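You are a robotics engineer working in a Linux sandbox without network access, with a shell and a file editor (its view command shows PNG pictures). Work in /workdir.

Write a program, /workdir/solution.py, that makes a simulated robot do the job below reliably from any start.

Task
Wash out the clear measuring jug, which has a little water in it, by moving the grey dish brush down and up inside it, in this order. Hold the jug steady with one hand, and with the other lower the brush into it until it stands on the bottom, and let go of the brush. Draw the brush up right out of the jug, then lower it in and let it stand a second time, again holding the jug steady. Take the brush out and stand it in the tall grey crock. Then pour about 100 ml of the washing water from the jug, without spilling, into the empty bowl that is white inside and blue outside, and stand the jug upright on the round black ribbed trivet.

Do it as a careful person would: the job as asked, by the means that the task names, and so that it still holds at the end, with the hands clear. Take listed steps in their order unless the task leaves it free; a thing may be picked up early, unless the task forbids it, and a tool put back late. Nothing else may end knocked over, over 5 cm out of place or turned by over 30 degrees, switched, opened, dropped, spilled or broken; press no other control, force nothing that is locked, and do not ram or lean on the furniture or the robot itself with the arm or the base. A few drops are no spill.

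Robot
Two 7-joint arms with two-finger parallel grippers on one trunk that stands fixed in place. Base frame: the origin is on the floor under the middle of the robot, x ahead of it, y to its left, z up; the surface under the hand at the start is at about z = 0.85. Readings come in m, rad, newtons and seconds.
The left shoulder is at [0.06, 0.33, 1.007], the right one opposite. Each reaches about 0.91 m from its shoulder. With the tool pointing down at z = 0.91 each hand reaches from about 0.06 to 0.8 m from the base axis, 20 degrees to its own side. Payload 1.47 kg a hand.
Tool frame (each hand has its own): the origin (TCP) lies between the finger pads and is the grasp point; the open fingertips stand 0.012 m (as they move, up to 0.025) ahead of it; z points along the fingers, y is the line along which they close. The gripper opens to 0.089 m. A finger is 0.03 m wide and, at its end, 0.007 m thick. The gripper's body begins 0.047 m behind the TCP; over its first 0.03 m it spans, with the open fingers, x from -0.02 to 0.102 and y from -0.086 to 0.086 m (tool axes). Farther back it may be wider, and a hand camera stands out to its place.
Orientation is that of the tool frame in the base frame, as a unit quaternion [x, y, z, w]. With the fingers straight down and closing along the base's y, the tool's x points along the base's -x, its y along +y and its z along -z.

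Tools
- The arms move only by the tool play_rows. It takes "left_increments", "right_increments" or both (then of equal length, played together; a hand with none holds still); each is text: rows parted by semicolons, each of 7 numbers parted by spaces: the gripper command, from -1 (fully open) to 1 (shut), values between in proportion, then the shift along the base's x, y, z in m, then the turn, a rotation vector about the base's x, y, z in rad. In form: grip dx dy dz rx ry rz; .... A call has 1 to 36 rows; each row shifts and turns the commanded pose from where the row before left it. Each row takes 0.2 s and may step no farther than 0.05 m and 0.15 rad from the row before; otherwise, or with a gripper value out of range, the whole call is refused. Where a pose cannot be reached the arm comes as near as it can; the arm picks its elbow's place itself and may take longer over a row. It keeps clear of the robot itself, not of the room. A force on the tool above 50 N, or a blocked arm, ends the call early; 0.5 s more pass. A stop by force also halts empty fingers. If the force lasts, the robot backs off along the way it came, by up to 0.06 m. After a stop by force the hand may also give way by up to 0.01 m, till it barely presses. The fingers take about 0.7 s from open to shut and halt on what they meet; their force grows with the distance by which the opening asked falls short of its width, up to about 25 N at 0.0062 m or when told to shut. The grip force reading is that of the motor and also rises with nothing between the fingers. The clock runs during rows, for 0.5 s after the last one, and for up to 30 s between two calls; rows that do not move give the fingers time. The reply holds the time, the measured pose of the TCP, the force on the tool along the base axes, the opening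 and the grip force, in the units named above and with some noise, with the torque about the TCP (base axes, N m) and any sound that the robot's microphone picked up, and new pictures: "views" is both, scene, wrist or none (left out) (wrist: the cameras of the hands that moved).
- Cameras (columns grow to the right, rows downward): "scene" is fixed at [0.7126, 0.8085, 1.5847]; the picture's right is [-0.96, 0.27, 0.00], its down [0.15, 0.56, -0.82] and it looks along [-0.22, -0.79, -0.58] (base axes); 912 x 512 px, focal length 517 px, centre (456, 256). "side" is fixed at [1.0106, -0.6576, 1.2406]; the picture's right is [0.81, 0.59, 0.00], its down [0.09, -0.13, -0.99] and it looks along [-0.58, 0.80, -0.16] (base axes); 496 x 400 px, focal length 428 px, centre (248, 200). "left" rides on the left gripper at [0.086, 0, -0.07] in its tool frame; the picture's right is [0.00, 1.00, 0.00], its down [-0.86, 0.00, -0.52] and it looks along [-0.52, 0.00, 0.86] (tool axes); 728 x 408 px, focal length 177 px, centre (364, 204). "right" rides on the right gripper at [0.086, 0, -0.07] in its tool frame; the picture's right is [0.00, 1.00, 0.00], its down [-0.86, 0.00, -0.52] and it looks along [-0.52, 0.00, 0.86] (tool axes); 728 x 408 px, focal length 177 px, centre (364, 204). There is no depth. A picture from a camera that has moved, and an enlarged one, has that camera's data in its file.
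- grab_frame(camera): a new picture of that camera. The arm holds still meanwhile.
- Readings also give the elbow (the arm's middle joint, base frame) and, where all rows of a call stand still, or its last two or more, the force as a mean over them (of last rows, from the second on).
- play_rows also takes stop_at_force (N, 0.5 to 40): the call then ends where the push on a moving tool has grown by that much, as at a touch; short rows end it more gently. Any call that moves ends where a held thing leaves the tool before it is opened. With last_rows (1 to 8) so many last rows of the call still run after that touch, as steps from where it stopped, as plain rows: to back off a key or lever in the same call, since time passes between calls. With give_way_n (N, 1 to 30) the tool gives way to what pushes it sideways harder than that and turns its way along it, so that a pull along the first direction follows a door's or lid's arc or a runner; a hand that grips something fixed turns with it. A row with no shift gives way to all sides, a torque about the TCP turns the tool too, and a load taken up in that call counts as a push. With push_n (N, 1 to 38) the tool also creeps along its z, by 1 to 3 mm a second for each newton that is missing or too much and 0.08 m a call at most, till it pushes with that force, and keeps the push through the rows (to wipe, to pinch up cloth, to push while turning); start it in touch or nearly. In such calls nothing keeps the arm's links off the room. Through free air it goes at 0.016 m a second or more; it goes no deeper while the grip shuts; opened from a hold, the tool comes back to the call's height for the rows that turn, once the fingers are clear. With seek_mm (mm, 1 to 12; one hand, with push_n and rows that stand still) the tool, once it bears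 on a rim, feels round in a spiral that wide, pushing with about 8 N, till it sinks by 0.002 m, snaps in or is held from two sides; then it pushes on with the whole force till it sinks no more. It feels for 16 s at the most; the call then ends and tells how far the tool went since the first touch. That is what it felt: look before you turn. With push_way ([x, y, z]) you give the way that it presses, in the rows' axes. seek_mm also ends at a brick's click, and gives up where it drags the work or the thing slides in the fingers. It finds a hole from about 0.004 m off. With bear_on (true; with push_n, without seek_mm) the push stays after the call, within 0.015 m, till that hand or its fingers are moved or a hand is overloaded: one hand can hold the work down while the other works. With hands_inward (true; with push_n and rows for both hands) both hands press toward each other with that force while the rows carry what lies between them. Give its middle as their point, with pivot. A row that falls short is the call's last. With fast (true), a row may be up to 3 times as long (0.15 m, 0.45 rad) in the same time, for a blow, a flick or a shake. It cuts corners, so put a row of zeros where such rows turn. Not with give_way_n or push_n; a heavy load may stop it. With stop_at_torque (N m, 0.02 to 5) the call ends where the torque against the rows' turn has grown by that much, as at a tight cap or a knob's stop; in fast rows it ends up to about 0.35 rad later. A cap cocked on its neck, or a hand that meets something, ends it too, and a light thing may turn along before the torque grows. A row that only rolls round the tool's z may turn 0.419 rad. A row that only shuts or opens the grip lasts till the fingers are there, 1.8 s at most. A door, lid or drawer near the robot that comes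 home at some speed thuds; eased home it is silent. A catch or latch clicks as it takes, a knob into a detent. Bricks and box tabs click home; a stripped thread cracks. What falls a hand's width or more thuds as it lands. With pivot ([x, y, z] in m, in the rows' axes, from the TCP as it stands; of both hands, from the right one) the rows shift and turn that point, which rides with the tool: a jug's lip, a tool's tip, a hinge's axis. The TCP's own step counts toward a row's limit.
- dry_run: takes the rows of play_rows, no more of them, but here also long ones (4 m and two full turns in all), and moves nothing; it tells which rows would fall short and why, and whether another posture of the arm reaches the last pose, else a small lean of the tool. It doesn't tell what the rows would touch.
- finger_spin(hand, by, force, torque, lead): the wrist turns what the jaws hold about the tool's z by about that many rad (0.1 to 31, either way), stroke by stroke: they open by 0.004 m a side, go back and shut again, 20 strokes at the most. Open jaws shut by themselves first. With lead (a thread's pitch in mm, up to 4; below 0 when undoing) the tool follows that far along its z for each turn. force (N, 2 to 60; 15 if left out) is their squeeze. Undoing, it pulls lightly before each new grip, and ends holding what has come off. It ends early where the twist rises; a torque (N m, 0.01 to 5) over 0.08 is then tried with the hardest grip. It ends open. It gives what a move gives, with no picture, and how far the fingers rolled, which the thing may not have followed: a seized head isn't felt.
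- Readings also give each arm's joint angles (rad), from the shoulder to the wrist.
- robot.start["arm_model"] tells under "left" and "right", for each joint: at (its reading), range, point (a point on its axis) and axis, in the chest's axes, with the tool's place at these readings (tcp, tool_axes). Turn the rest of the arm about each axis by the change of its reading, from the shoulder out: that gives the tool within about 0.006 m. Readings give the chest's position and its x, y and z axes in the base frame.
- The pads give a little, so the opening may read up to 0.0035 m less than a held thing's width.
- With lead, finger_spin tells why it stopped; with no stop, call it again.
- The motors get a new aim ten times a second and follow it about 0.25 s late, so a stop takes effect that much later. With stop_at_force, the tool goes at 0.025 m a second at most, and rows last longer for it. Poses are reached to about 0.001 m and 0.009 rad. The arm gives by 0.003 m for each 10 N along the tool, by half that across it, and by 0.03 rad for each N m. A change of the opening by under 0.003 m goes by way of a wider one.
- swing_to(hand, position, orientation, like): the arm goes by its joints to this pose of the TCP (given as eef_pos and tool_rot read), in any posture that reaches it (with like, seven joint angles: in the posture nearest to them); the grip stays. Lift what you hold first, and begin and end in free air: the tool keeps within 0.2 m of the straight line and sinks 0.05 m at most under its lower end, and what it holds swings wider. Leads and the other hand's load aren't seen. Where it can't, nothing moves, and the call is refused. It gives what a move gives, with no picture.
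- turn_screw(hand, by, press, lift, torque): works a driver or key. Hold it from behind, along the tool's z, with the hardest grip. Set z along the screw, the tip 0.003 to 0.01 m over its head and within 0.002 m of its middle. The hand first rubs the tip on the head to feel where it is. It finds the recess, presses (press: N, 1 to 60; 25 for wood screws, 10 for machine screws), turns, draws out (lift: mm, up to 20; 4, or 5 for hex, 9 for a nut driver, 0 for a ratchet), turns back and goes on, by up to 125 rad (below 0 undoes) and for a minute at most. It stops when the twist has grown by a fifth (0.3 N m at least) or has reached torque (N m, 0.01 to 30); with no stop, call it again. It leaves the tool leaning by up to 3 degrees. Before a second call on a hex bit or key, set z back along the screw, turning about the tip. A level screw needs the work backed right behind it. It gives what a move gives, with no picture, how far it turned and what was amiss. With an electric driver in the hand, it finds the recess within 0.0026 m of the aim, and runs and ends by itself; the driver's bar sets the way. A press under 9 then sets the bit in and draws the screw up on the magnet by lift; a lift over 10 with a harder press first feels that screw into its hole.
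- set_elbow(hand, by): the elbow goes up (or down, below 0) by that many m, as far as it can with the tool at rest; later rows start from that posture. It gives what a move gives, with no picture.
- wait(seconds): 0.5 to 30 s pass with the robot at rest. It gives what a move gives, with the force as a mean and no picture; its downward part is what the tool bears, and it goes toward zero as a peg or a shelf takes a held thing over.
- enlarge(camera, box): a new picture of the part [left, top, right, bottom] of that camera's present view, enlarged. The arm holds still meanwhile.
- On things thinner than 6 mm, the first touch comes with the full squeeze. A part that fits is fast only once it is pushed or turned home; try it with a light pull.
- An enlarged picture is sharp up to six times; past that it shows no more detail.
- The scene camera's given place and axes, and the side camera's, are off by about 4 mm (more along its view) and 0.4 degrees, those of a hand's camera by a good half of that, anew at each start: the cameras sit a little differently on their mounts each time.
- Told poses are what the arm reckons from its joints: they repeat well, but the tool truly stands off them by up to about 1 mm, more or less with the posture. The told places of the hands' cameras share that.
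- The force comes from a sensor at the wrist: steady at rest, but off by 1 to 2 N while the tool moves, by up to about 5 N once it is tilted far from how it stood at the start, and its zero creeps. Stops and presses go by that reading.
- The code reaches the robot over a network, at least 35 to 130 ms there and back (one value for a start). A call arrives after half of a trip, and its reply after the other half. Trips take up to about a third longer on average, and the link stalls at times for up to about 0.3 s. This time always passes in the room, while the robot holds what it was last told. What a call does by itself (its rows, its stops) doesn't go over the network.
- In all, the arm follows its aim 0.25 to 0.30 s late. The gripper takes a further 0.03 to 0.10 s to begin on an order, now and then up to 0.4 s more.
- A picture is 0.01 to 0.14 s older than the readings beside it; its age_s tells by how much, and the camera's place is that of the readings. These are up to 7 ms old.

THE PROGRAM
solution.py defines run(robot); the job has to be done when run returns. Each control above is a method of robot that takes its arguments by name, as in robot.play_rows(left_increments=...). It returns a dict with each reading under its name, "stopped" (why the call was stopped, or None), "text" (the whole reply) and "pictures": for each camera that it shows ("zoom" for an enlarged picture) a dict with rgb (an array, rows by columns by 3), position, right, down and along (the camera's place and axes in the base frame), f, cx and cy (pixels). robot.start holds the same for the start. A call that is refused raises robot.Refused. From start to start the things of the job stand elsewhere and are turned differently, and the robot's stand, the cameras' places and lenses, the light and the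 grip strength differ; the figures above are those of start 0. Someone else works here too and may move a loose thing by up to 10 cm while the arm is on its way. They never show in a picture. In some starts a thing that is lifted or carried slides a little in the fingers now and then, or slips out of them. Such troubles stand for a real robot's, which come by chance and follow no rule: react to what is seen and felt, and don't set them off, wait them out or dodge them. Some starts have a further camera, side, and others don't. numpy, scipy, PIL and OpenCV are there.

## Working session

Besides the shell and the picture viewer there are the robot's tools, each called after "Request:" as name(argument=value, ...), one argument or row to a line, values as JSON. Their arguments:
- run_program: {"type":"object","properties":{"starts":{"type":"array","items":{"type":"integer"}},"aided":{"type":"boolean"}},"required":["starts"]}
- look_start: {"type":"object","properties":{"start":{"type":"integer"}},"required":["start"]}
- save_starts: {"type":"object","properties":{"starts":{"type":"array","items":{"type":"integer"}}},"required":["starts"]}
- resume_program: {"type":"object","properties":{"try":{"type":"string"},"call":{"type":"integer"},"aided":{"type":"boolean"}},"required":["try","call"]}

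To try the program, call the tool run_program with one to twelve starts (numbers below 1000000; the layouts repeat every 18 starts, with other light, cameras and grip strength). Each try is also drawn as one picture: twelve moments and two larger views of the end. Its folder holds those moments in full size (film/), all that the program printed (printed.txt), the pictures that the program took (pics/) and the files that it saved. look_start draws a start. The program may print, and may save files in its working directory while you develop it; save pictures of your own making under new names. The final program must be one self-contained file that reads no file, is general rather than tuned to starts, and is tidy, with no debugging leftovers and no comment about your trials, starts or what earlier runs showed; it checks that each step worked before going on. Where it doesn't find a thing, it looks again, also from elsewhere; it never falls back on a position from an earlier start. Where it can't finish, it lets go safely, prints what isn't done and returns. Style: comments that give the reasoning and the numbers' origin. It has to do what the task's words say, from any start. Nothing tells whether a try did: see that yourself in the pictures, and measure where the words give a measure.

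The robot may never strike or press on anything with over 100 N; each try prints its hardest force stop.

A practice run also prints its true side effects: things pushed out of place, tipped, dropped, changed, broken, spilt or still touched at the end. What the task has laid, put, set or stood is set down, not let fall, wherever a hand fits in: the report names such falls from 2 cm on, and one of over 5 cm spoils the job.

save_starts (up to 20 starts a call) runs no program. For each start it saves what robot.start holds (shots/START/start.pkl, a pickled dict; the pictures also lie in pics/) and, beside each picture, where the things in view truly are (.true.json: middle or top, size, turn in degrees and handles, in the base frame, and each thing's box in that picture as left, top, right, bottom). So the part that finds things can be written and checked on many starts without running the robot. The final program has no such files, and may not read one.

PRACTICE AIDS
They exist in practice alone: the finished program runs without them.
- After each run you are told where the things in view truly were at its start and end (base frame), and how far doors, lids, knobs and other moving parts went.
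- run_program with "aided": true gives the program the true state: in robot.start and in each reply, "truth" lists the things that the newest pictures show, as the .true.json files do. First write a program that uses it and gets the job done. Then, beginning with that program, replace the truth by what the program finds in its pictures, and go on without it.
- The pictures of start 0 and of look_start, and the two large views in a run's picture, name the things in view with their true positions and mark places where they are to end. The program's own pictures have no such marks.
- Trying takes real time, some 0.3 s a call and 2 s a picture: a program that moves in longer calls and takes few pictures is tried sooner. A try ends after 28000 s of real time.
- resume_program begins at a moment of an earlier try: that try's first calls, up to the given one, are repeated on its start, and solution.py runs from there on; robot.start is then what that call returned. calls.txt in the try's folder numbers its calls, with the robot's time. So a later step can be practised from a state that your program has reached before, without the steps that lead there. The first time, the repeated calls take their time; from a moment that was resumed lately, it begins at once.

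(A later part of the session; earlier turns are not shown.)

View /workdir/view/z.png

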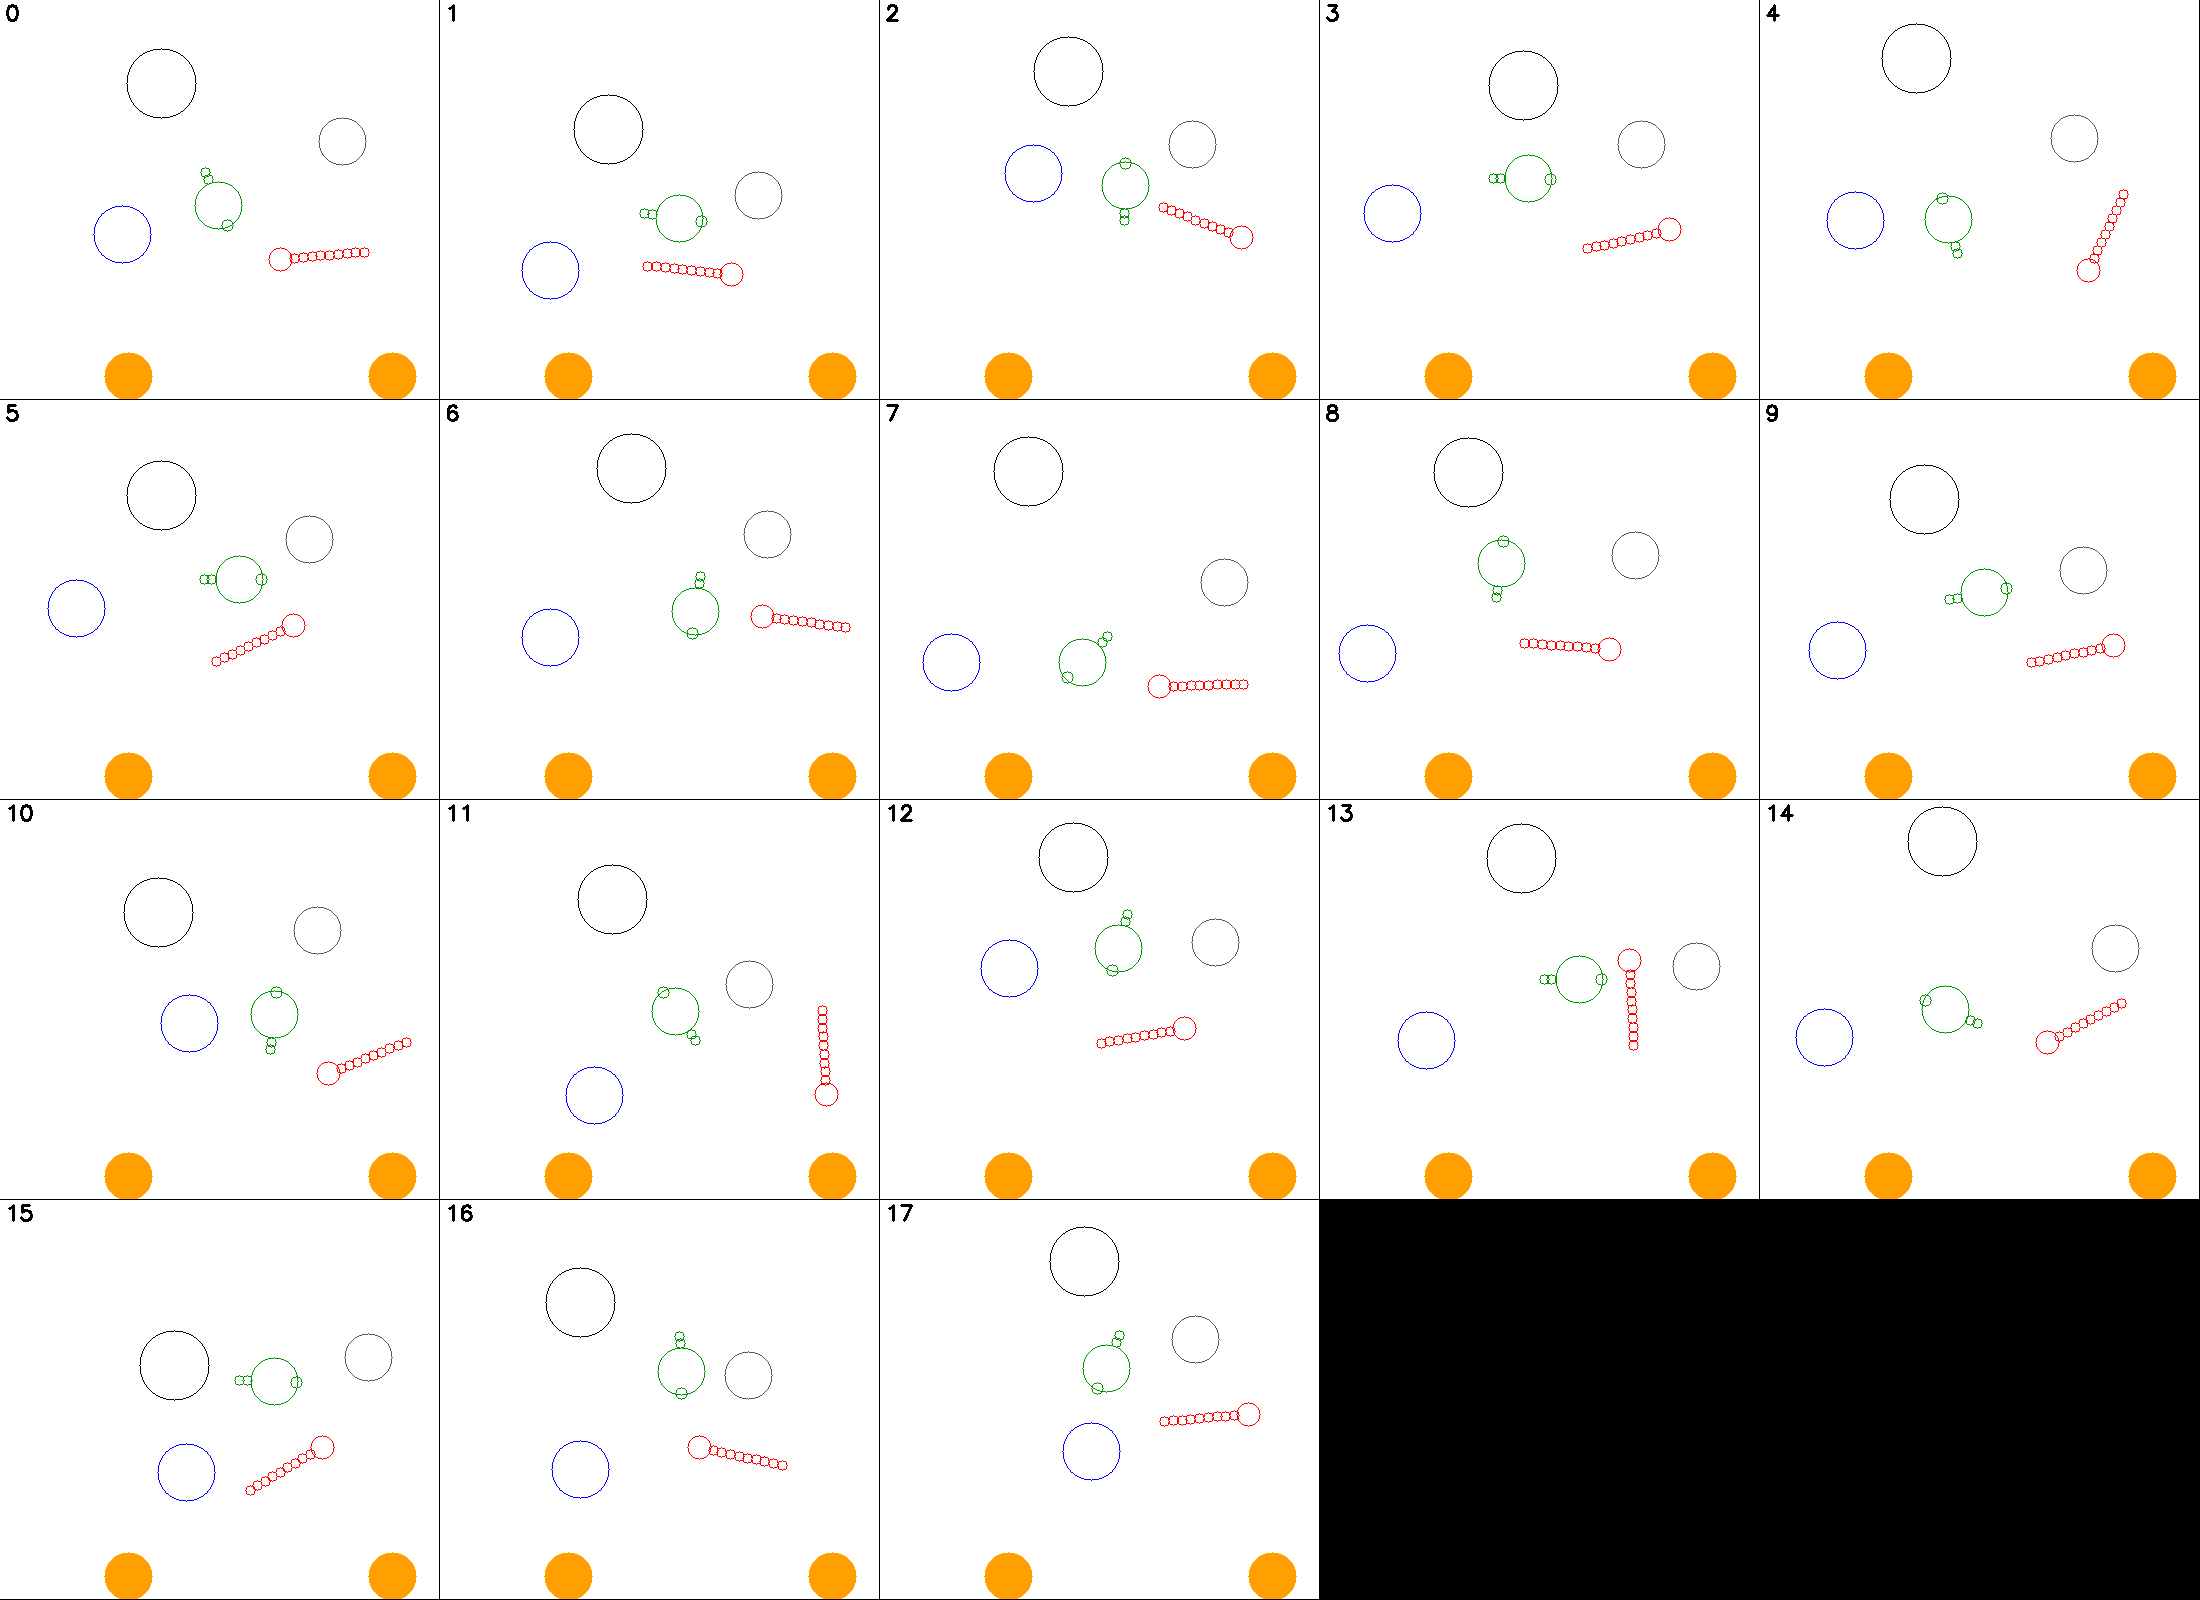

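```bash
cd /workdir; wc -l src/*.py; cat src/0_head.py src/1_things.py
```

```text
  108 src/0_head.py
  141 src/1_things.py
  115 src/2_arm.py
  320 src/3_hand.py
  518 src/4_eyes.py
  355 src/5_job.py
 1557 total
"""Wash the measuring jug with the dish brush, pour 100 ml off and stand the jug on the trivet.

The things are found by matching their outlines to the edges in the pictures, and are looked at
again from close by before each grasp and each placing. Every move is chosen from many
candidates by playing it through on a model of the arms. Lengths are in m, angles in rad, and a
pose is a 4 x 4 matrix in the base frame.
"""
import itertools
from collections import namedtuple
from copy import copy
from functools import lru_cache

import cv2
import numpy as np
from scipy.optimize import least_squares
from scipy.spatial.transform import Rotation

X, Y, Z = np.eye(3)
DEG = np.pi / 180
TABLE = 0.85


class Trouble(Exception):
    """A step did not work; the message says what is amiss."""


# ---------------------------------------------------------------------------------------------
# Poses
# ---------------------------------------------------------------------------------------------

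def norm(v):
    return np.linalg.norm(v, axis=-1)


def unit(v):
    return v / (norm(v)[..., None] + 1e-12)


def heading(angle):
    return np.stack([np.cos(angle), np.sin(angle), 0 * angle], -1)


def bearing(v):
    return np.arctan2(v[1], v[0])


def wrap(angle):
    return (angle + np.pi) % (2 * np.pi) - np.pi


def shift(v):
    v = np.asarray(v, float)
    pose = np.tile(np.eye(4), v.shape[:-1] + (1, 1))
    pose[..., :3, 3] = v
    return pose


def turn(rotation_vector):
    pose = shift(np.zeros_like(rotation_vector))
    pose[..., :3, :3] = Rotation.from_rotvec(rotation_vector).as_matrix()
    return pose


def standing(xy, yaw=0.0, z=TABLE):
    return shift([xy[0], xy[1], z]) @ turn(Z * yaw)


def tool_pose(position, along, closing):
    pose = shift(position)
    pose[:3, :3] = np.column_stack([np.cross(closing, along), closing, along])
    return pose


def place(pose):
    return pose[..., :3, 3]


def inverse(pose):
    return np.linalg.inv(pose)


def carry(pose, points):
    """Points (n, 3) given in the frame of one pose or of many, in the base frame."""
    return points @ pose[..., :3, :3].swapaxes(-1, -2) + pose[..., None, :3, 3]


def difference(a, b):
    """The shift and the rotation vector, in base axes, that lead from pose a to pose b."""
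    rotation = b[..., :3, :3] @ a[..., :3, :3].swapaxes(-1, -2)
    return place(b) - place(a), Rotation.from_matrix(rotation).as_rotvec()


def between(a, b, stride, swing):
    """Poses on the straight way from a (left out) to b, at most stride m and swing rad apart."""
    move, rotation = difference(a, b)
    count = int(np.ceil(max(norm(move).max() / stride, norm(rotation).max() / swing, 1)))
    poses = []
    for part in np.arange(1, count + 1) / count:
        pose = turn(rotation * part) @ a
        pose[..., :3, 3] = place(a) + move * part
        poses.append(pose)
    return poses


def circle(radius, z, count):
    return heading(np.arange(count) * 2 * np.pi / count) * radius + Z * z


# ---------------------------------------------------------------------------------------------
# The things' shapes, measured on enlarged pictures. A thing's frame has its origin on the
# counter under its middle and z up; x points to the jug's handle and to the brush's head.
# ---------------------------------------------------------------------------------------------

JUG_HEIGHT, JUG_RIM, JUG_FOOT = 0.145, 0.060, 0.0495
JUG_LIP = np.array([-0.072, 0, JUG_HEIGHT])
HANDLE_REACH = 0.095
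CROCK_HEIGHT, CROCK_RIM = 0.160, 0.060
BOWL_HEIGHT, BOWL_RIM = 0.068, 0.074
# The inside of the bowl: heights, and the radii there.
BOWL_WALL = ((0.008, 0.0106, 0.0168, 0.023, 0.0284, 0.036), (0.028, 0.0332, 0.0414, 0.0485, 0.0532, 0.0583))
TRIVET_HEIGHT, TRIVET_RIM = 0.018, 0.089

# The hollows that the brush stands in: height and inner radius of the floor, then of the rim.
HOLLOWS = {"jug": (0.0045, 0.047, JUG_HEIGHT, 0.0575), "crock": (0.008, 0.052, CROCK_HEIGHT, 0.054)}

# Upright cylinders that hold each standing thing: x in its frame, radius, height.
COLUMNS = {
    "jug": [(0, JUG_RIM, JUG_HEIGHT), (-0.055, 0.017, JUG_HEIGHT), (0.07, 0.013, 0.137),
            (0.088, 0.013, 0.137)],
    "crock": [(0, CROCK_RIM, CROCK_HEIGHT)],
    "bowl": [(0, BOWL_RIM, BOWL_HEIGHT)],
    "trivet": [(0, TRIVET_RIM, TRIVET_HEIGHT)]}

# Sections of the brush's handle: x, height of the middle, half width, half thickness.
BRUSH_SECTIONS = np.array([
    (-0.115, 0.0065, 0.0108, 0.0065), (-0.09, 0.008, 0.0118, 0.0075), (-0.06, 0.011, 0.012, 0.008),
    (-0.03, 0.016, 0.011, 0.0075), (0, 0.023, 0.009, 0.006), (0.03, 0.029, 0.008, 0.005),
    (0.06, 0.032, 0.009, 0.005), (0.08, 0.0315, 0.01, 0.005)])
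BRUSH_HEAD = shift([0.096, 0, 0.028]) @ turn(Y * -14 * DEG)
HEAD_RADIUS = 0.021
BRUSH_HOLE = np.array([-0.117, 0, 0.011])
# As near to the brush's middle as leaves the 0.03 m wide fingers clear of the crock's rim.
BRUSH_GRIP = -0.078


def brush_section(x):
    return [np.interp(x, BRUSH_SECTIONS[:, 0], BRUSH_SECTIONS[:, k]) for k in (1, 2, 3)]


def brush_spine(x):
    return np.stack([x, 0 * x, brush_section(x)[0]], -1)


def brush_skin():
    """Points on the surface of the head with its bristles, and of the handle."""
    head = carry(BRUSH_HEAD, np.vstack([circle(HEAD_RADIUS, 0.005, 16), circle(0.025, -0.023, 16)]))
    rings = []
    for x in np.arange(-0.12, 0.08, 0.003):
        z, width, thickness = brush_section(x)
        rings.append(circle(1, 0, 12)[:, [2, 0, 1]] * [0, width, thickness] + [x, 0, z])
    return head, np.vstack(rings)


HEAD_SKIN, HANDLE_SKIN = brush_skin()

# Balls (x, y, z, radius) round the things that are carried.
LOAD_BALLS = {
    "brush": np.vstack([np.c_[brush_spine(np.arange(-0.113, 0.08, 0.022)), np.full(9, 0.014)],
                        [0.098, 0, 0.018, 0.03]]),
    "jug": np.vstack([np.c_[circle(r - 0.012, z, 10), np.full(10, 0.015)]
                      for r, z in ((JUG_FOOT, 0.012), (0.055, 0.072), (JUG_RIM, 0.133))]
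                     + [[*JUG_LIP, 0.003], [HANDLE_REACH, 0, 0.037, 0.012]])}

# The brush as it hangs: the middle of the head at the origin, the grip straight above it, and
# its back towards +x.
HEAD_MIDDLE, GRIP_POINT = HEAD_SKIN.mean(0), brush_spine(np.array(BRUSH_GRIP))
HANGING = inverse(tool_pose(HEAD_MIDDLE, unit(GRIP_POINT - HEAD_MIDDLE), Y))


@lru_cache
def leaning_brush(hollow, roll):
    """The brush at rest in a hollow, leaning towards +x with its back rolled away from that side:
    the head on the floor and at the far wall, the handle at the near rim, each with 2 mm of air,
    so that it has nowhere to fall when it is let go."""
    floor, low_radius, top, top_radius = HOLLOWS[hollow]

    def room(points):
        radius = np.interp(points[:, 2], [floor, top], [low_radius, top_radius]) - 0.002
        return np.sqrt(np.maximum(radius ** 2 - points[:, 1] ** 2, 0))

    for lean in np.arange(45, 0, -0.5) * DEG:
        pose = turn(Y * lean) @ turn(Z * roll) @ HANGING
        pose[2, 3] += floor + 0.002 - carry(pose, HEAD_SKIN)[:, 2].min()
        head = carry(pose, HEAD_SKIN)
        pose[0, 3] -= (head[:, 0] + room(head)).min()
        handle = carry(pose, HANDLE_SKIN)
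        if (room(handle) > handle[:, 0])[handle[:, 2] < top].all():
            break
    return pose


def brush_grasp(brush, slant, roll):
    """The tool on the brush's handle, slanted towards the head, with the camera on the tail's
    side. It goes as deep as leaves the pads' lowest corner 1.5 mm above the counter."""
    pose = (brush @ shift(GRIP_POINT) @ turn(X * roll)
            @ tool_pose(np.zeros(3), X * np.sin(slant) - Z * np.cos(slant), Y))
    corners = np.array(list(itertools.product((-0.015, 0.015), (-0.035, 0.035), [fingertip(0.02)])))
    lack = TABLE + 0.0015 - carry(pose, corners)[:, 2].min()
    return backed(pose, max(0.01, lack / max(-pose[2, 2], 0.1)))


def handle_grasp(pitch, side=1):
    """The tool in the jug's frame, pointing at the jug and down by pitch, with the pads on the
    edges of the handle. With side 1 the camera is on top and looks into the jug."""
    along = -X * np.cos(pitch) - Z * np.sin(pitch)
    # A steep hand has to take the handle higher up, or its body would sit on the bend.
    steep = np.clip((pitch - 45 * DEG) / (45 * DEG), 0, 1)
    middle = np.array([HANDLE_REACH - 0.003 * steep, 0, 0.1 + 0.015 * steep])
    return tool_pose(middle - along * 0.006, along, Y * side)


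def rim_grasp(where, lean, side):
    """The tool in the jug's frame, pinching the wall from above and leaning along the rim."""
    along = Y * np.sin(lean) - Z * np.cos(lean)
    taper = np.arctan2(JUG_RIM - JUG_FOOT, JUG_HEIGHT)
    return (turn(Z * where) @ shift([JUG_RIM - 0.002, 0, JUG_HEIGHT]) @ turn(Y * taper)
            @ tool_pose(-Z * 0.009 - along * 0.008, along, X * side))


def backed(pose, distance):
    return pose @ shift(-Z * distance)


def raised(pose, height):
    return shift(Z * height) @ pose


def pouring(bowl, side, tilt):
    """The jug tilted over the bowl from that side. The lip stays 0.015 m short of the bowl's
    middle, where the stream lands, and as low as leaves the jug's foot 0.09 m above the counter."""
    height = np.interp(tilt / DEG, [0, 30, 60, 70, 80], [0.29, 0.23, 0.148, 0.122, 0.1])
    return standing(place(bowl), side) @ shift([0.015, 0, height]) @ turn(Y * -tilt) @ shift(-JUG_LIP)


def tilt_that_leaves(ml):
    """From the volume of the jug's cone that lies below the level of its lip."""
    return np.interp(ml, [0, 2, 20, 38, 60, 98, 143], [88, 85, 82, 80, 78, 75, 72]) * DEG
```

```bash
cd /workdir; cat src/2_arm.py src/3_hand.py
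```

```text
# ---------------------------------------------------------------------------------------------
# Model of an arm
# ---------------------------------------------------------------------------------------------

FULL_GAP = 0.089

# Balls that cover the links as the pictures show them: the number of the joint that carries
# the ball, its place from the shoulder with all joints at zero (arm straight up), its radius.
LINK_BALLS = np.array([
    (1, 0, 0, -0.18, 0.065), (1, 0, 0, -0.09, 0.065), (1, 0, 0, 0, 0.068),
    (2, 0, 0.065, 0, 0.06), (2, 0, 0.05, 0.09, 0.06), (2, 0, 0, 0.16, 0.06),
    (3, 0.02, 0, 0.23, 0.06), (3, 0.052, 0, 0.293, 0.06),
    (4, 0.052, 0.07, 0.293, 0.058), (4, 0, 0.045, 0.35, 0.058), (4, -0.025, 0, 0.41, 0.055),
    (5, -0.025, 0, 0.49, 0.055), (5, -0.025, -0.04, 0.56, 0.05), (5, -0.025, -0.055, 0.63, 0.048),
    (6, -0.025, 0, 0.636, 0.05), (6, -0.101, 0, 0.63, 0.052), (6, -0.101, 0, 0.68, 0.047),
    (7, -0.101, 0, 0.725, 0.052)])


def fingertip(gap):
    """How far the fingertips stand ahead of the TCP: they swing on links of 0.055 m, from the
    0.012 m given for the open hand to 0.025 m."""
    return np.sqrt(0.055 ** 2 - (gap / 2 - 0.009) ** 2) - 0.030


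def hand_balls(gap):
    """Balls (x, y, z, radius) in the tool frame round the gripper at this opening."""
    tip, half = fingertip(gap), gap / 2
    balls = [(0.086, 0, -0.072, 0.022), (0.055, 0, -0.1, 0.018), (-0.04, 0, -0.095, 0.03)]
    for side in (-1, 1):
        balls += [(0, side * 0.018, -0.12, 0.042), (0, side * 0.022, -0.08, 0.036),
                  (0, side * (half + 0.022), tip - 0.064, 0.022),
                  (0, side * (half + 0.006), tip - 0.032, 0.016)]
        balls += [(x, side * (half + 0.003), tip - 0.008, 0.009) for x in (-0.008, 0.008)]
    return np.array(balls)


def hand_hulls(gap):
    """The corners of fingers, knuckles, body and camera: closer than the balls, for what they
    hide in the pictures."""
    tip, half = fingertip(gap), gap / 2
    finger = [(half, tip + 0.002), (half + 0.01, tip + 0.002), (half, tip - 0.042),
              (half + 0.022, tip - 0.042)]
    knuckle = [(half + 0.004, tip - 0.036), (half + 0.02, tip - 0.036), (half + 0.04, tip - 0.055),
               (half + 0.04, tip - 0.07), (0.045, -0.1), (0.012, -0.08)]
    hulls = [[(x, side * y, z) for y, z in part for x in (-0.017, 0.017)]
             for part in (finger, knuckle) for side in (-1, 1)]
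    hulls.append([(x, side * y, z) for y, z in ((0.03, -0.05), (0.055, -0.08), (0.055, -0.17))
                  for x in (-0.039, 0.039) for side in (-1, 1)])
    hulls.append(list(itertools.product((0.06, 0.105), (-0.02, 0.02), (-0.1, -0.055))))
    return [np.array(hull) for hull in hulls]


class Arm:
    """Kinematics from robot.start["arm_model"], for many postures at once."""

    def __init__(self, model, chest):
        self.low, self.high = np.array(model["range"]).T
        # The arm is stretched at 0.4 rad of the elbow; the controller does not bend it further.
        self.low[3] = 0.55
        self.points = np.array(model["point"]) + chest
        self.axes = unit(np.array(model["axis"]))
        self.tool = shift(np.array(model["tcp"]) + chest)
        self.tool[:3, :3] = Rotation.from_matrix(np.array(model["tool_axes"]).T).as_matrix()
        _, self.tool, self.points, self.axes = self.links(-np.array(model["at"]))
        self.shoulder = self.points[0]

    def links(self, q):
        """How each link has moved from its zero, the tool's pose, the joints' places and axes."""
        moved, frames = np.eye(4), []
        for angle, point, axis in zip(np.moveaxis(q, -1, 0), self.points, self.axes):
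            twist = np.zeros((4, 4))
            twist[:3, :3] = np.cross(np.eye(3), axis)
            twist[:3, 3] = np.cross(point, axis)
            angle = np.asarray(angle)[..., None, None]
            moved = moved @ (np.eye(4) + np.sin(angle) * twist
                             + (1 - np.cos(angle)) * (twist @ twist))
            frames.append(moved)
        frames = np.stack(frames, -3)
        points = np.einsum("...kij,kj->...ki", frames[..., :3, :3], self.points) + place(frames)
        axes = np.einsum("...kij,kj->...ki", frames[..., :3, :3], self.axes)
        return frames, moved @ self.tool, points, axes

    def step(self, q, goal, damping=1e-5):
        """The least change of the joints that leads to the goal, which is how the robot itself
        follows rows, and the distance that was left."""
        _, tool, points, axes = self.links(q)
        r = goal[..., :3, :3] @ tool[..., :3, :3].swapaxes(-1, -2)
        sine = (r[..., [2, 0, 1], [1, 2, 0]] - r[..., [1, 2, 0], [2, 0, 1]]) / 2
        angle = np.arctan2(norm(sine), (np.einsum("...ii", r) - 1) / 2)
        error = np.concatenate([place(goal) - place(tool), unit(sine) * angle[..., None]], -1)
        rates = np.concatenate([np.cross(axes, place(tool)[..., None, :] - points), axes], -1)
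        square = rates.swapaxes(-1, -2) @ rates + damping * np.eye(6)
        return (rates @ np.linalg.solve(square, error[..., None]))[..., 0], norm(error)

    def solve(self, q, goal):
        """Postures that reach the goals from the guesses q, and which of them are usable."""
        for damping in np.geomspace(0.05, 1e-5, 18):
            change, error = self.step(q, goal, damping)
            q = q + change / np.maximum(1, norm(change))[..., None]
        middle = (self.low + self.high) / 2
        q = middle + wrap(q - middle)
        return q, (error < 0.002) & (self.slack(q) > 0)

    def slack(self, q):
        """How far the joint nearest to its end stands from it."""
        return np.minimum(q - self.low, self.high - q).min(-1)

    def link_balls(self, q):
        """The middles of the links' balls, and the tool's pose."""
        frames, tool, _, _ = self.links(q)
        frames = frames[..., LINK_BALLS[:, 0].astype(int) - 1, :, :]
        at_zero = LINK_BALLS[:, 1:4] + self.shoulder
        return np.einsum("...kij,kj->...ki", frames[..., :3, :3], at_zero) + place(frames), tool


# ---------------------------------------------------------------------------------------------
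# Planning and moving
# ---------------------------------------------------------------------------------------------

# The longest shift and turn of a row (the robot allows 0.05 m and 0.15 rad).
BRISK, STEADY, GENTLE, CREEPING = (0.04, 0.13), (0.028, 0.09), (0.01, 0.05), (0.0025, 0.02)
POURING = (0.01, 0.02)
THINNEST = {"brush": 0.009, "jug": 0.0012}
Plan = namedtuple("Plan", "way first last cost")   # first and last are postures
HAND_BALLS = len(hand_balls(0))
IS_FINGER = hand_balls(0)[:, 3] < 0.017


def distances(a, b):
    """Between each of the points a (..., n, 3) and each of the points b (..., m, 3)."""
    square = ((a * a).sum(-1)[..., None] + (b * b).sum(-1)[..., None, :]
              - 2 * a @ b.swapaxes(-1, -2))
    return np.sqrt(np.maximum(square, 0))


class Hand:
    """One arm with its gripper: its readings, the choice of its moves, and the moves."""

    def __init__(self, robot, name, readings, things):
        self.robot, self.name, self.readings, self.things = robot, name, readings, things
        self.arm = Arm(readings["arm_model"][name], np.array(readings["chest position"]))
        self.other = None
        self.command = -1.0
        self.load = None        # the name of the thing that is carried
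        self.hold = np.eye(4)   # its pose in the tool frame
        self.way_out = None     # where it backs off to from among the things
        self.random = np.random.default_rng(0)

    @property
    def pose(self):
        pose = shift(self.readings[self.name + "_eef_pos"])
        pose[:3, :3] = Rotation.from_quat(self.readings[self.name + "_tool_rot"]).as_matrix()
        return pose

    @property
    def q(self):
        return np.array(self.readings[self.name + "_joint angles"])

    @property
    def gap(self):
        return self.readings[self.name + "_finger_gap"]

    def balls(self, with_load=True):
        """Balls (x, y, z, radius) round the whole arm as it stands."""
        local = self.tool_balls(self.gap, with_load)
        return np.vstack([np.c_[self.arm.link_balls(self.q)[0], LINK_BALLS[:, 4]],
                          np.c_[carry(self.pose, local[:, :3]), local[:, 3]]])

    def hulls(self):
        """Clouds of points whose hulls make up the arm as it stands."""
        globe = np.vstack([circle(np.cos(a), np.sin(a), 10) for a in np.linspace(-1.3, 1.3, 6)])
        links = zip(self.arm.link_balls(self.q)[0], LINK_BALLS[:, 4])
        return ([middle + globe * radius for middle, radius in links]
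                + [carry(self.pose, hull) for hull in hand_hulls(self.gap)])

    def tool_balls(self, gap, with_load):
        balls = hand_balls(gap)
        if self.load and with_load:
            load = LOAD_BALLS[self.load]
            balls = np.vstack([balls, np.c_[carry(self.hold, load[:, :3]), load[:, 3]]])
        return balls

    def clearances(self, middles, near=()):
        """How far points are from each obstacle."""
        x, y, z = np.moveaxis(middles, -1, 0)
        # Things that are no part of the job are not searched for. Those among the job's things
        # are low (dishes, cutlery, a tray); tall ones (tins, cartons) stand behind them.
        back = max(pose[0, 3] for pose in self.things.values()) + 0.13 if self.things else 0
        gaps = {"counter": z - TABLE - (0 if "counter" in near else 0.06),
                "back": np.maximum(back - x, z - TABLE - 0.22),
                "pole": np.hypot(x + 0.1, y) - 0.06}
        for name, pose in self.things.items():
            if name in (self.load, self.other.load):
                continue
            if name == "brush":
                balls = LOAD_BALLS[name]
                gaps[name] = (distances(middles, carry(pose, balls[:, :3])) - balls[:, 3]).min(-1)
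                continue
            gaps[name] = np.inf
            for offset, radius, height in COLUMNS[name]:
                foot = carry(pose, X[None] * offset)[0]
                out, up = np.hypot(x - foot[0], y - foot[1]) - radius, z - foot[2] - height
                gap = np.where((out > 0) & (up > 0), np.hypot(out, up), np.maximum(out, up))
                gaps[name] = np.minimum(gaps[name], gap)
        other = self.other.balls()
        # Where the other arm is, is known to 1 mm: it needs less of a margin.
        gaps["other arm"] = (distances(middles, other[:, :3]) - other[:, 3]).min(-1) + 0.007
        return gaps

    def spare(self, middles, radii, near=(), touching=None):
        """The room that balls have beyond their safety margin; below 0 they are too close. The
        things named in near get no margin, and the balls marked as touching may meet them."""
        least = np.inf
        for name, gap in self.clearances(middles, near).items():
            if name in near:
                # Room towards what the hand works on is scarce by nature: it counts fourfold.
                gap = np.where(touching, np.inf, 4 * (gap - radii))
            else:
                gap = gap - radii - 0.012
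            least = np.minimum(least, gap.min(-1))
        return least

    def tool_spare(self, tool, gap, with_load, near=()):
        balls = self.tool_balls(gap, with_load)
        touching = np.r_[IS_FINGER, np.ones(len(balls) - HAND_BALLS, bool)]
        return self.spare(carry(tool, balls[:, :3]), balls[:, 3], near, touching)

    def arm_spare(self, q, with_load):
        """The same for the links, and for the wrist, hand and load towards their own arm."""
        middles, tool = self.arm.link_balls(q)
        radii = LINK_BALLS[:, 4]
        balls = self.tool_balls(FULL_GAP, with_load)
        balls = balls[balls[:, 3] > 0.01]
        ends = np.concatenate([middles[..., 13:, :], carry(tool, balls[:, :3])], -2)
        gaps = (distances(ends, middles[..., :12, :]) - radii[:12]
                - np.r_[radii[13:], balls[:, 3]][:, None])
        own = np.minimum(gaps[..., :7].min((-1, -2)), 3 * gaps[..., 5:, 7:].min((-1, -2)))
        return np.minimum(own, self.spare(middles[..., 5:, :], radii[5:] + 0.01))

    def plans(self, ways, costs, gaps, near=(), carried=99, start=None):
        """Those of the ways (lists of tool poses, joined by straight lines) that the arm can
        follow, each in its best posture, the best first. gaps gives the opening on the way to each
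        pose; the load is carried up to the pose of that number. start is the only posture to try."""
        ways, costs = np.array(ways), np.array(costs, float)
        alive = np.arange(len(ways))
        for k, gap in enumerate(gaps):
            alive = alive[self.tool_spare(ways[alive, k], gap, k <= carried, near) > 0] \
                if k or start is None else alive
        if not len(alive):
            return []
        path = [(0, ways[alive, 0])] if start is None else []
        for k in range(1, len(gaps)):
            path += [(k, p) for p in between(ways[alive, k - 1], ways[alive, k], 0.03, 0.12)]
        spare = np.min([self.tool_spare(p, gaps[k], k <= carried, near) for k, p in path], 0)
        which = np.flatnonzero(spare > 0)
        if start is None:
            which = np.repeat(which, int(np.clip(2400 // max(len(which), 1), 10, 120)))
            q, usable = self.arm.solve(self.guesses(len(which)), ways[alive[which], 0])
            q, which = q[usable], which[usable]
        else:
            q = np.tile(start, (len(which), 1))
        first, spare = q, spare[which]
        slack, effort = np.full(len(q), np.inf), np.zeros(len(q))
        for k, poses in path:
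            if not len(q):
                return []
            change = self.arm.step(q, poses[which])[0]
            rest, error = self.arm.step(q + change, poses[which])
            q = q + change + rest
            effort = effort + norm(change) ** 2
            slack = np.minimum(slack, self.arm.slack(q))
            spare = np.minimum(spare, self.arm_spare(q, k <= carried))
            # A big change of the joints for one small step marks a singular posture.
            good = (spare > 0) & (slack > 0.04) & (error < 0.03) & (norm(change) < 0.6)
            q, first, which, spare, slack, effort = (
                a[good] for a in (q, first, which, spare, slack, effort))
        total = (costs[alive[which]] + 2 * np.exp(-spare / 0.015) + 2 * np.exp(-slack / 0.2)
                 + 0.3 * effort + 0.12 * norm(first - self.q))
        order = np.argsort(total)
        order = order[np.sort(np.unique(which[order], return_index=True)[1])]
        return [Plan(ways[alive[which[k]]], first[k], q[k], total[k]) for k in order]

    def begin(self, ways, costs, gaps, near, carried=99, sequel=lambda plan: 0):
        """Go to the first pose of the best way, and return that way. One that begins close by
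        is reached in a straight line, which also keeps the jug upright; else the arm takes the
        posture that suits the way best. sequel gives the cost of what has to follow a plan."""
        def ranked(plans):
            rated = ((plan.cost + sequel(plan), plan) for plan in plans[:25])
            usable = itertools.islice((pair for pair in rated if pair[0] < np.inf), 4)
            return [plan for _, plan in sorted(usable, key=lambda pair: pair[0])]

        move, rotation = difference(self.pose, np.array(ways)[:, 0])
        close = np.flatnonzero((norm(move) < 0.13) & (norm(rotation) < 0.7) | (self.load == "jug"))
        if len(close):
            for plan in ranked(self.plans(
                    [[self.pose, *ways[k]] for k in close], (costs + 0.5 * norm(rotation))[close],
                    [self.gap, *gaps], near, carried + 1, self.q)):
                self.move((plan.way[1], STEADY))
                return plan.way[1:]
        for plan in ranked(self.plans(ways, costs, gaps, near, carried)):
            route = self.route(plan.first)
            if route:
                self.travel(route)
                return plan.way
        raise Trouble(f"the {self.name} hand cannot get to the {near[0]}")

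    def after(self, plan, gap):
        """A stand-in for this hand as it would be at the end of a plan."""
        twin = copy(self)
        twin.readings = {
            self.name + "_eef_pos": place(plan.way[-1]), self.name + "_finger_gap": gap,
            self.name + "_tool_rot": Rotation.from_matrix(plan.way[-1, :3, :3]).as_quat(),
            self.name + "_joint angles": plan.last}
        return twin

    def guesses(self, count):
        """Postures to solve from: some like the present one, the others with the elbow up."""
        q = self.random.uniform([-2, -1.3, -1.3, 0.9, -2.5, -0.5, -3],
                                [2, 0.7, 1.3, 2.4, 2.5, 2.4, 3], (count, 7))
        q[::4] = self.q + self.random.normal(0, 0.3, q[::4].shape)
        return q

    def route(self, goal):
        """Postures between which the arm can go straight by its joints, ending with the goal."""
        start = self.q

        def spare(q):
            tool = self.arm.links(q)[1]
            room = np.minimum(self.tool_spare(tool, self.gap, True), self.arm_spare(q, True))
            if self.load == "jug":
                room = np.where((tool @ self.hold)[..., 2, 2] > np.cos(15 * DEG), room, -1)
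            return room

        def clear(a, b, count):
            q = a[:, None] + (b - a)[:, None] * np.linspace(0, 1, count)[:, None]
            # The way keeps 0.02 m more than the margin, except close to ends that have less.
            need = np.minimum(0.02, np.minimum(ends[0] + 0.05 * norm(q - start),
                                               ends[1] + 0.05 * norm(q - goal)))
            return (spare(q) > need).all(1)

        ends = spare(np.array([start, goal])) - 0.004
        if clear(start[None], goal[None], 60)[0]:
            return [goal]
        for spread, parts in itertools.product((0.3, 0.6, 1.0, 1.5), ([0.5], [0.1, 0.9])):
            vias = (start + (goal - start) * np.array(parts)[:, None]
                    + self.random.normal(0, spread, (250, len(parts), 7)))
            vias = np.clip(vias, self.arm.low + 0.15, self.arm.high - 0.15)
            routes = np.concatenate([np.tile(start, (250, 1, 1)), vias,
                                     np.tile(goal, (250, 1, 1))], 1)
            routes = routes[np.argsort(norm(np.diff(routes, axis=1)).sum(1))]
            for count, keep in ((8, 250), (50, 20)):
                routes = routes[:keep]
                for k in range(len(parts) + 1):
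                    routes = routes[clear(routes[:, k], routes[:, k + 1], count)]
            if len(routes):
                return list(routes[0, 1:])
        return []

    def travel(self, todo):
        while todo:
            tools = self.arm.links(np.linspace(self.q, todo[0], 15))[1]
            line = np.linspace(place(tools[0]), place(tools[-1]), 15)
            # swing_to takes the straight way by the joints only while the tool keeps within
            # 0.2 m of the straight line and sinks less than 0.05 m: longer ways are halved.
            if (norm(place(tools) - line).max() > 0.14
                    or tools[:, 2, 3].min() < line[:, 2].min() - 0.03):
                todo.insert(0, (self.q + todo[0]) / 2)
                continue
            q = todo.pop(0)
            self.note(self.robot.swing_to(
                hand=self.name, position=place(tools[-1]).tolist(), like=q.tolist(),
                orientation=Rotation.from_matrix(tools[-1, :3, :3]).as_quat().tolist()))
            if np.abs(self.q - q).max() > 0.3:
                raise Trouble(f"the {self.name} arm did not take the posture asked for")

    def note(self, reply):
        self.readings.update(reply)
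        if self.load and self.gap < THINNEST[self.load]:
            name, self.load = self.load, None
            raise Trouble(f"the {name} slipped out of the {self.name} hand")
        if self.load:
            self.things[self.load] = self.pose @ self.hold
        if reply["stopped"]:
            raise Trouble(reply["stopped"])
        return reply

    def play(self, rows, **options):
        for k in range(0, len(rows), 36):
            text = "; ".join(" ".join(f"{value:.5f}" for value in (self.command, *row))
                             for row in rows[k:k + 36])
            self.note(self.robot.play_rows(**{self.name + "_increments": text}, **options))

    def move(self, *legs, **options):
        """Go in straight lines; each leg is a pose and a pace."""
        poses = [self.pose]
        for goal, pace in legs:
            poses += between(poses[-1], goal, *pace)
        rows = [np.concatenate(difference(a, b)) for a, b in zip(poses, poses[1:])]
        if np.abs(rows).sum() > 0.003:
            self.play(rows, **options)
        move, rotation = difference(self.pose, poses[-1])
        if norm(move) > 0.008 or norm(rotation) > 0.05:
            raise Trouble(f"the {self.name} hand fell short of its goal")

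    def touch_down(self, depth):
        """Lower the load by at most that much; tells whether it came to stand on something.
        2.5 N is just above the error of the force reading while the tool moves."""
        try:
            self.move((raised(self.pose, -depth), CREEPING), stop_at_force=2.5)
        except Trouble as stop:
            if "as much as was asked" in str(stop):
                return True
            raise
        return False

    def set_gap(self, gap):
        command, self.command = self.command, 1 - 2 * gap / FULL_GAP
        if command != self.command or abs(self.gap - gap) > 0.005:
            self.play(np.zeros((2, 6)))

    def grip(self, name):
        """Shut the fingers. All that they are to take is between 0.003 and 0.025 m thick."""
        self.set_gap(0)
        if not THINNEST[name] < self.gap < 0.03:
            raise Trouble(f"the {self.name} hand missed the {name}")

    def take(self, name):
        self.grip(name)
        self.load, self.hold = name, inverse(self.pose) @ self.things[name]

    def let_go(self, gap):
        self.load = None
        self.set_gap(gap)
```

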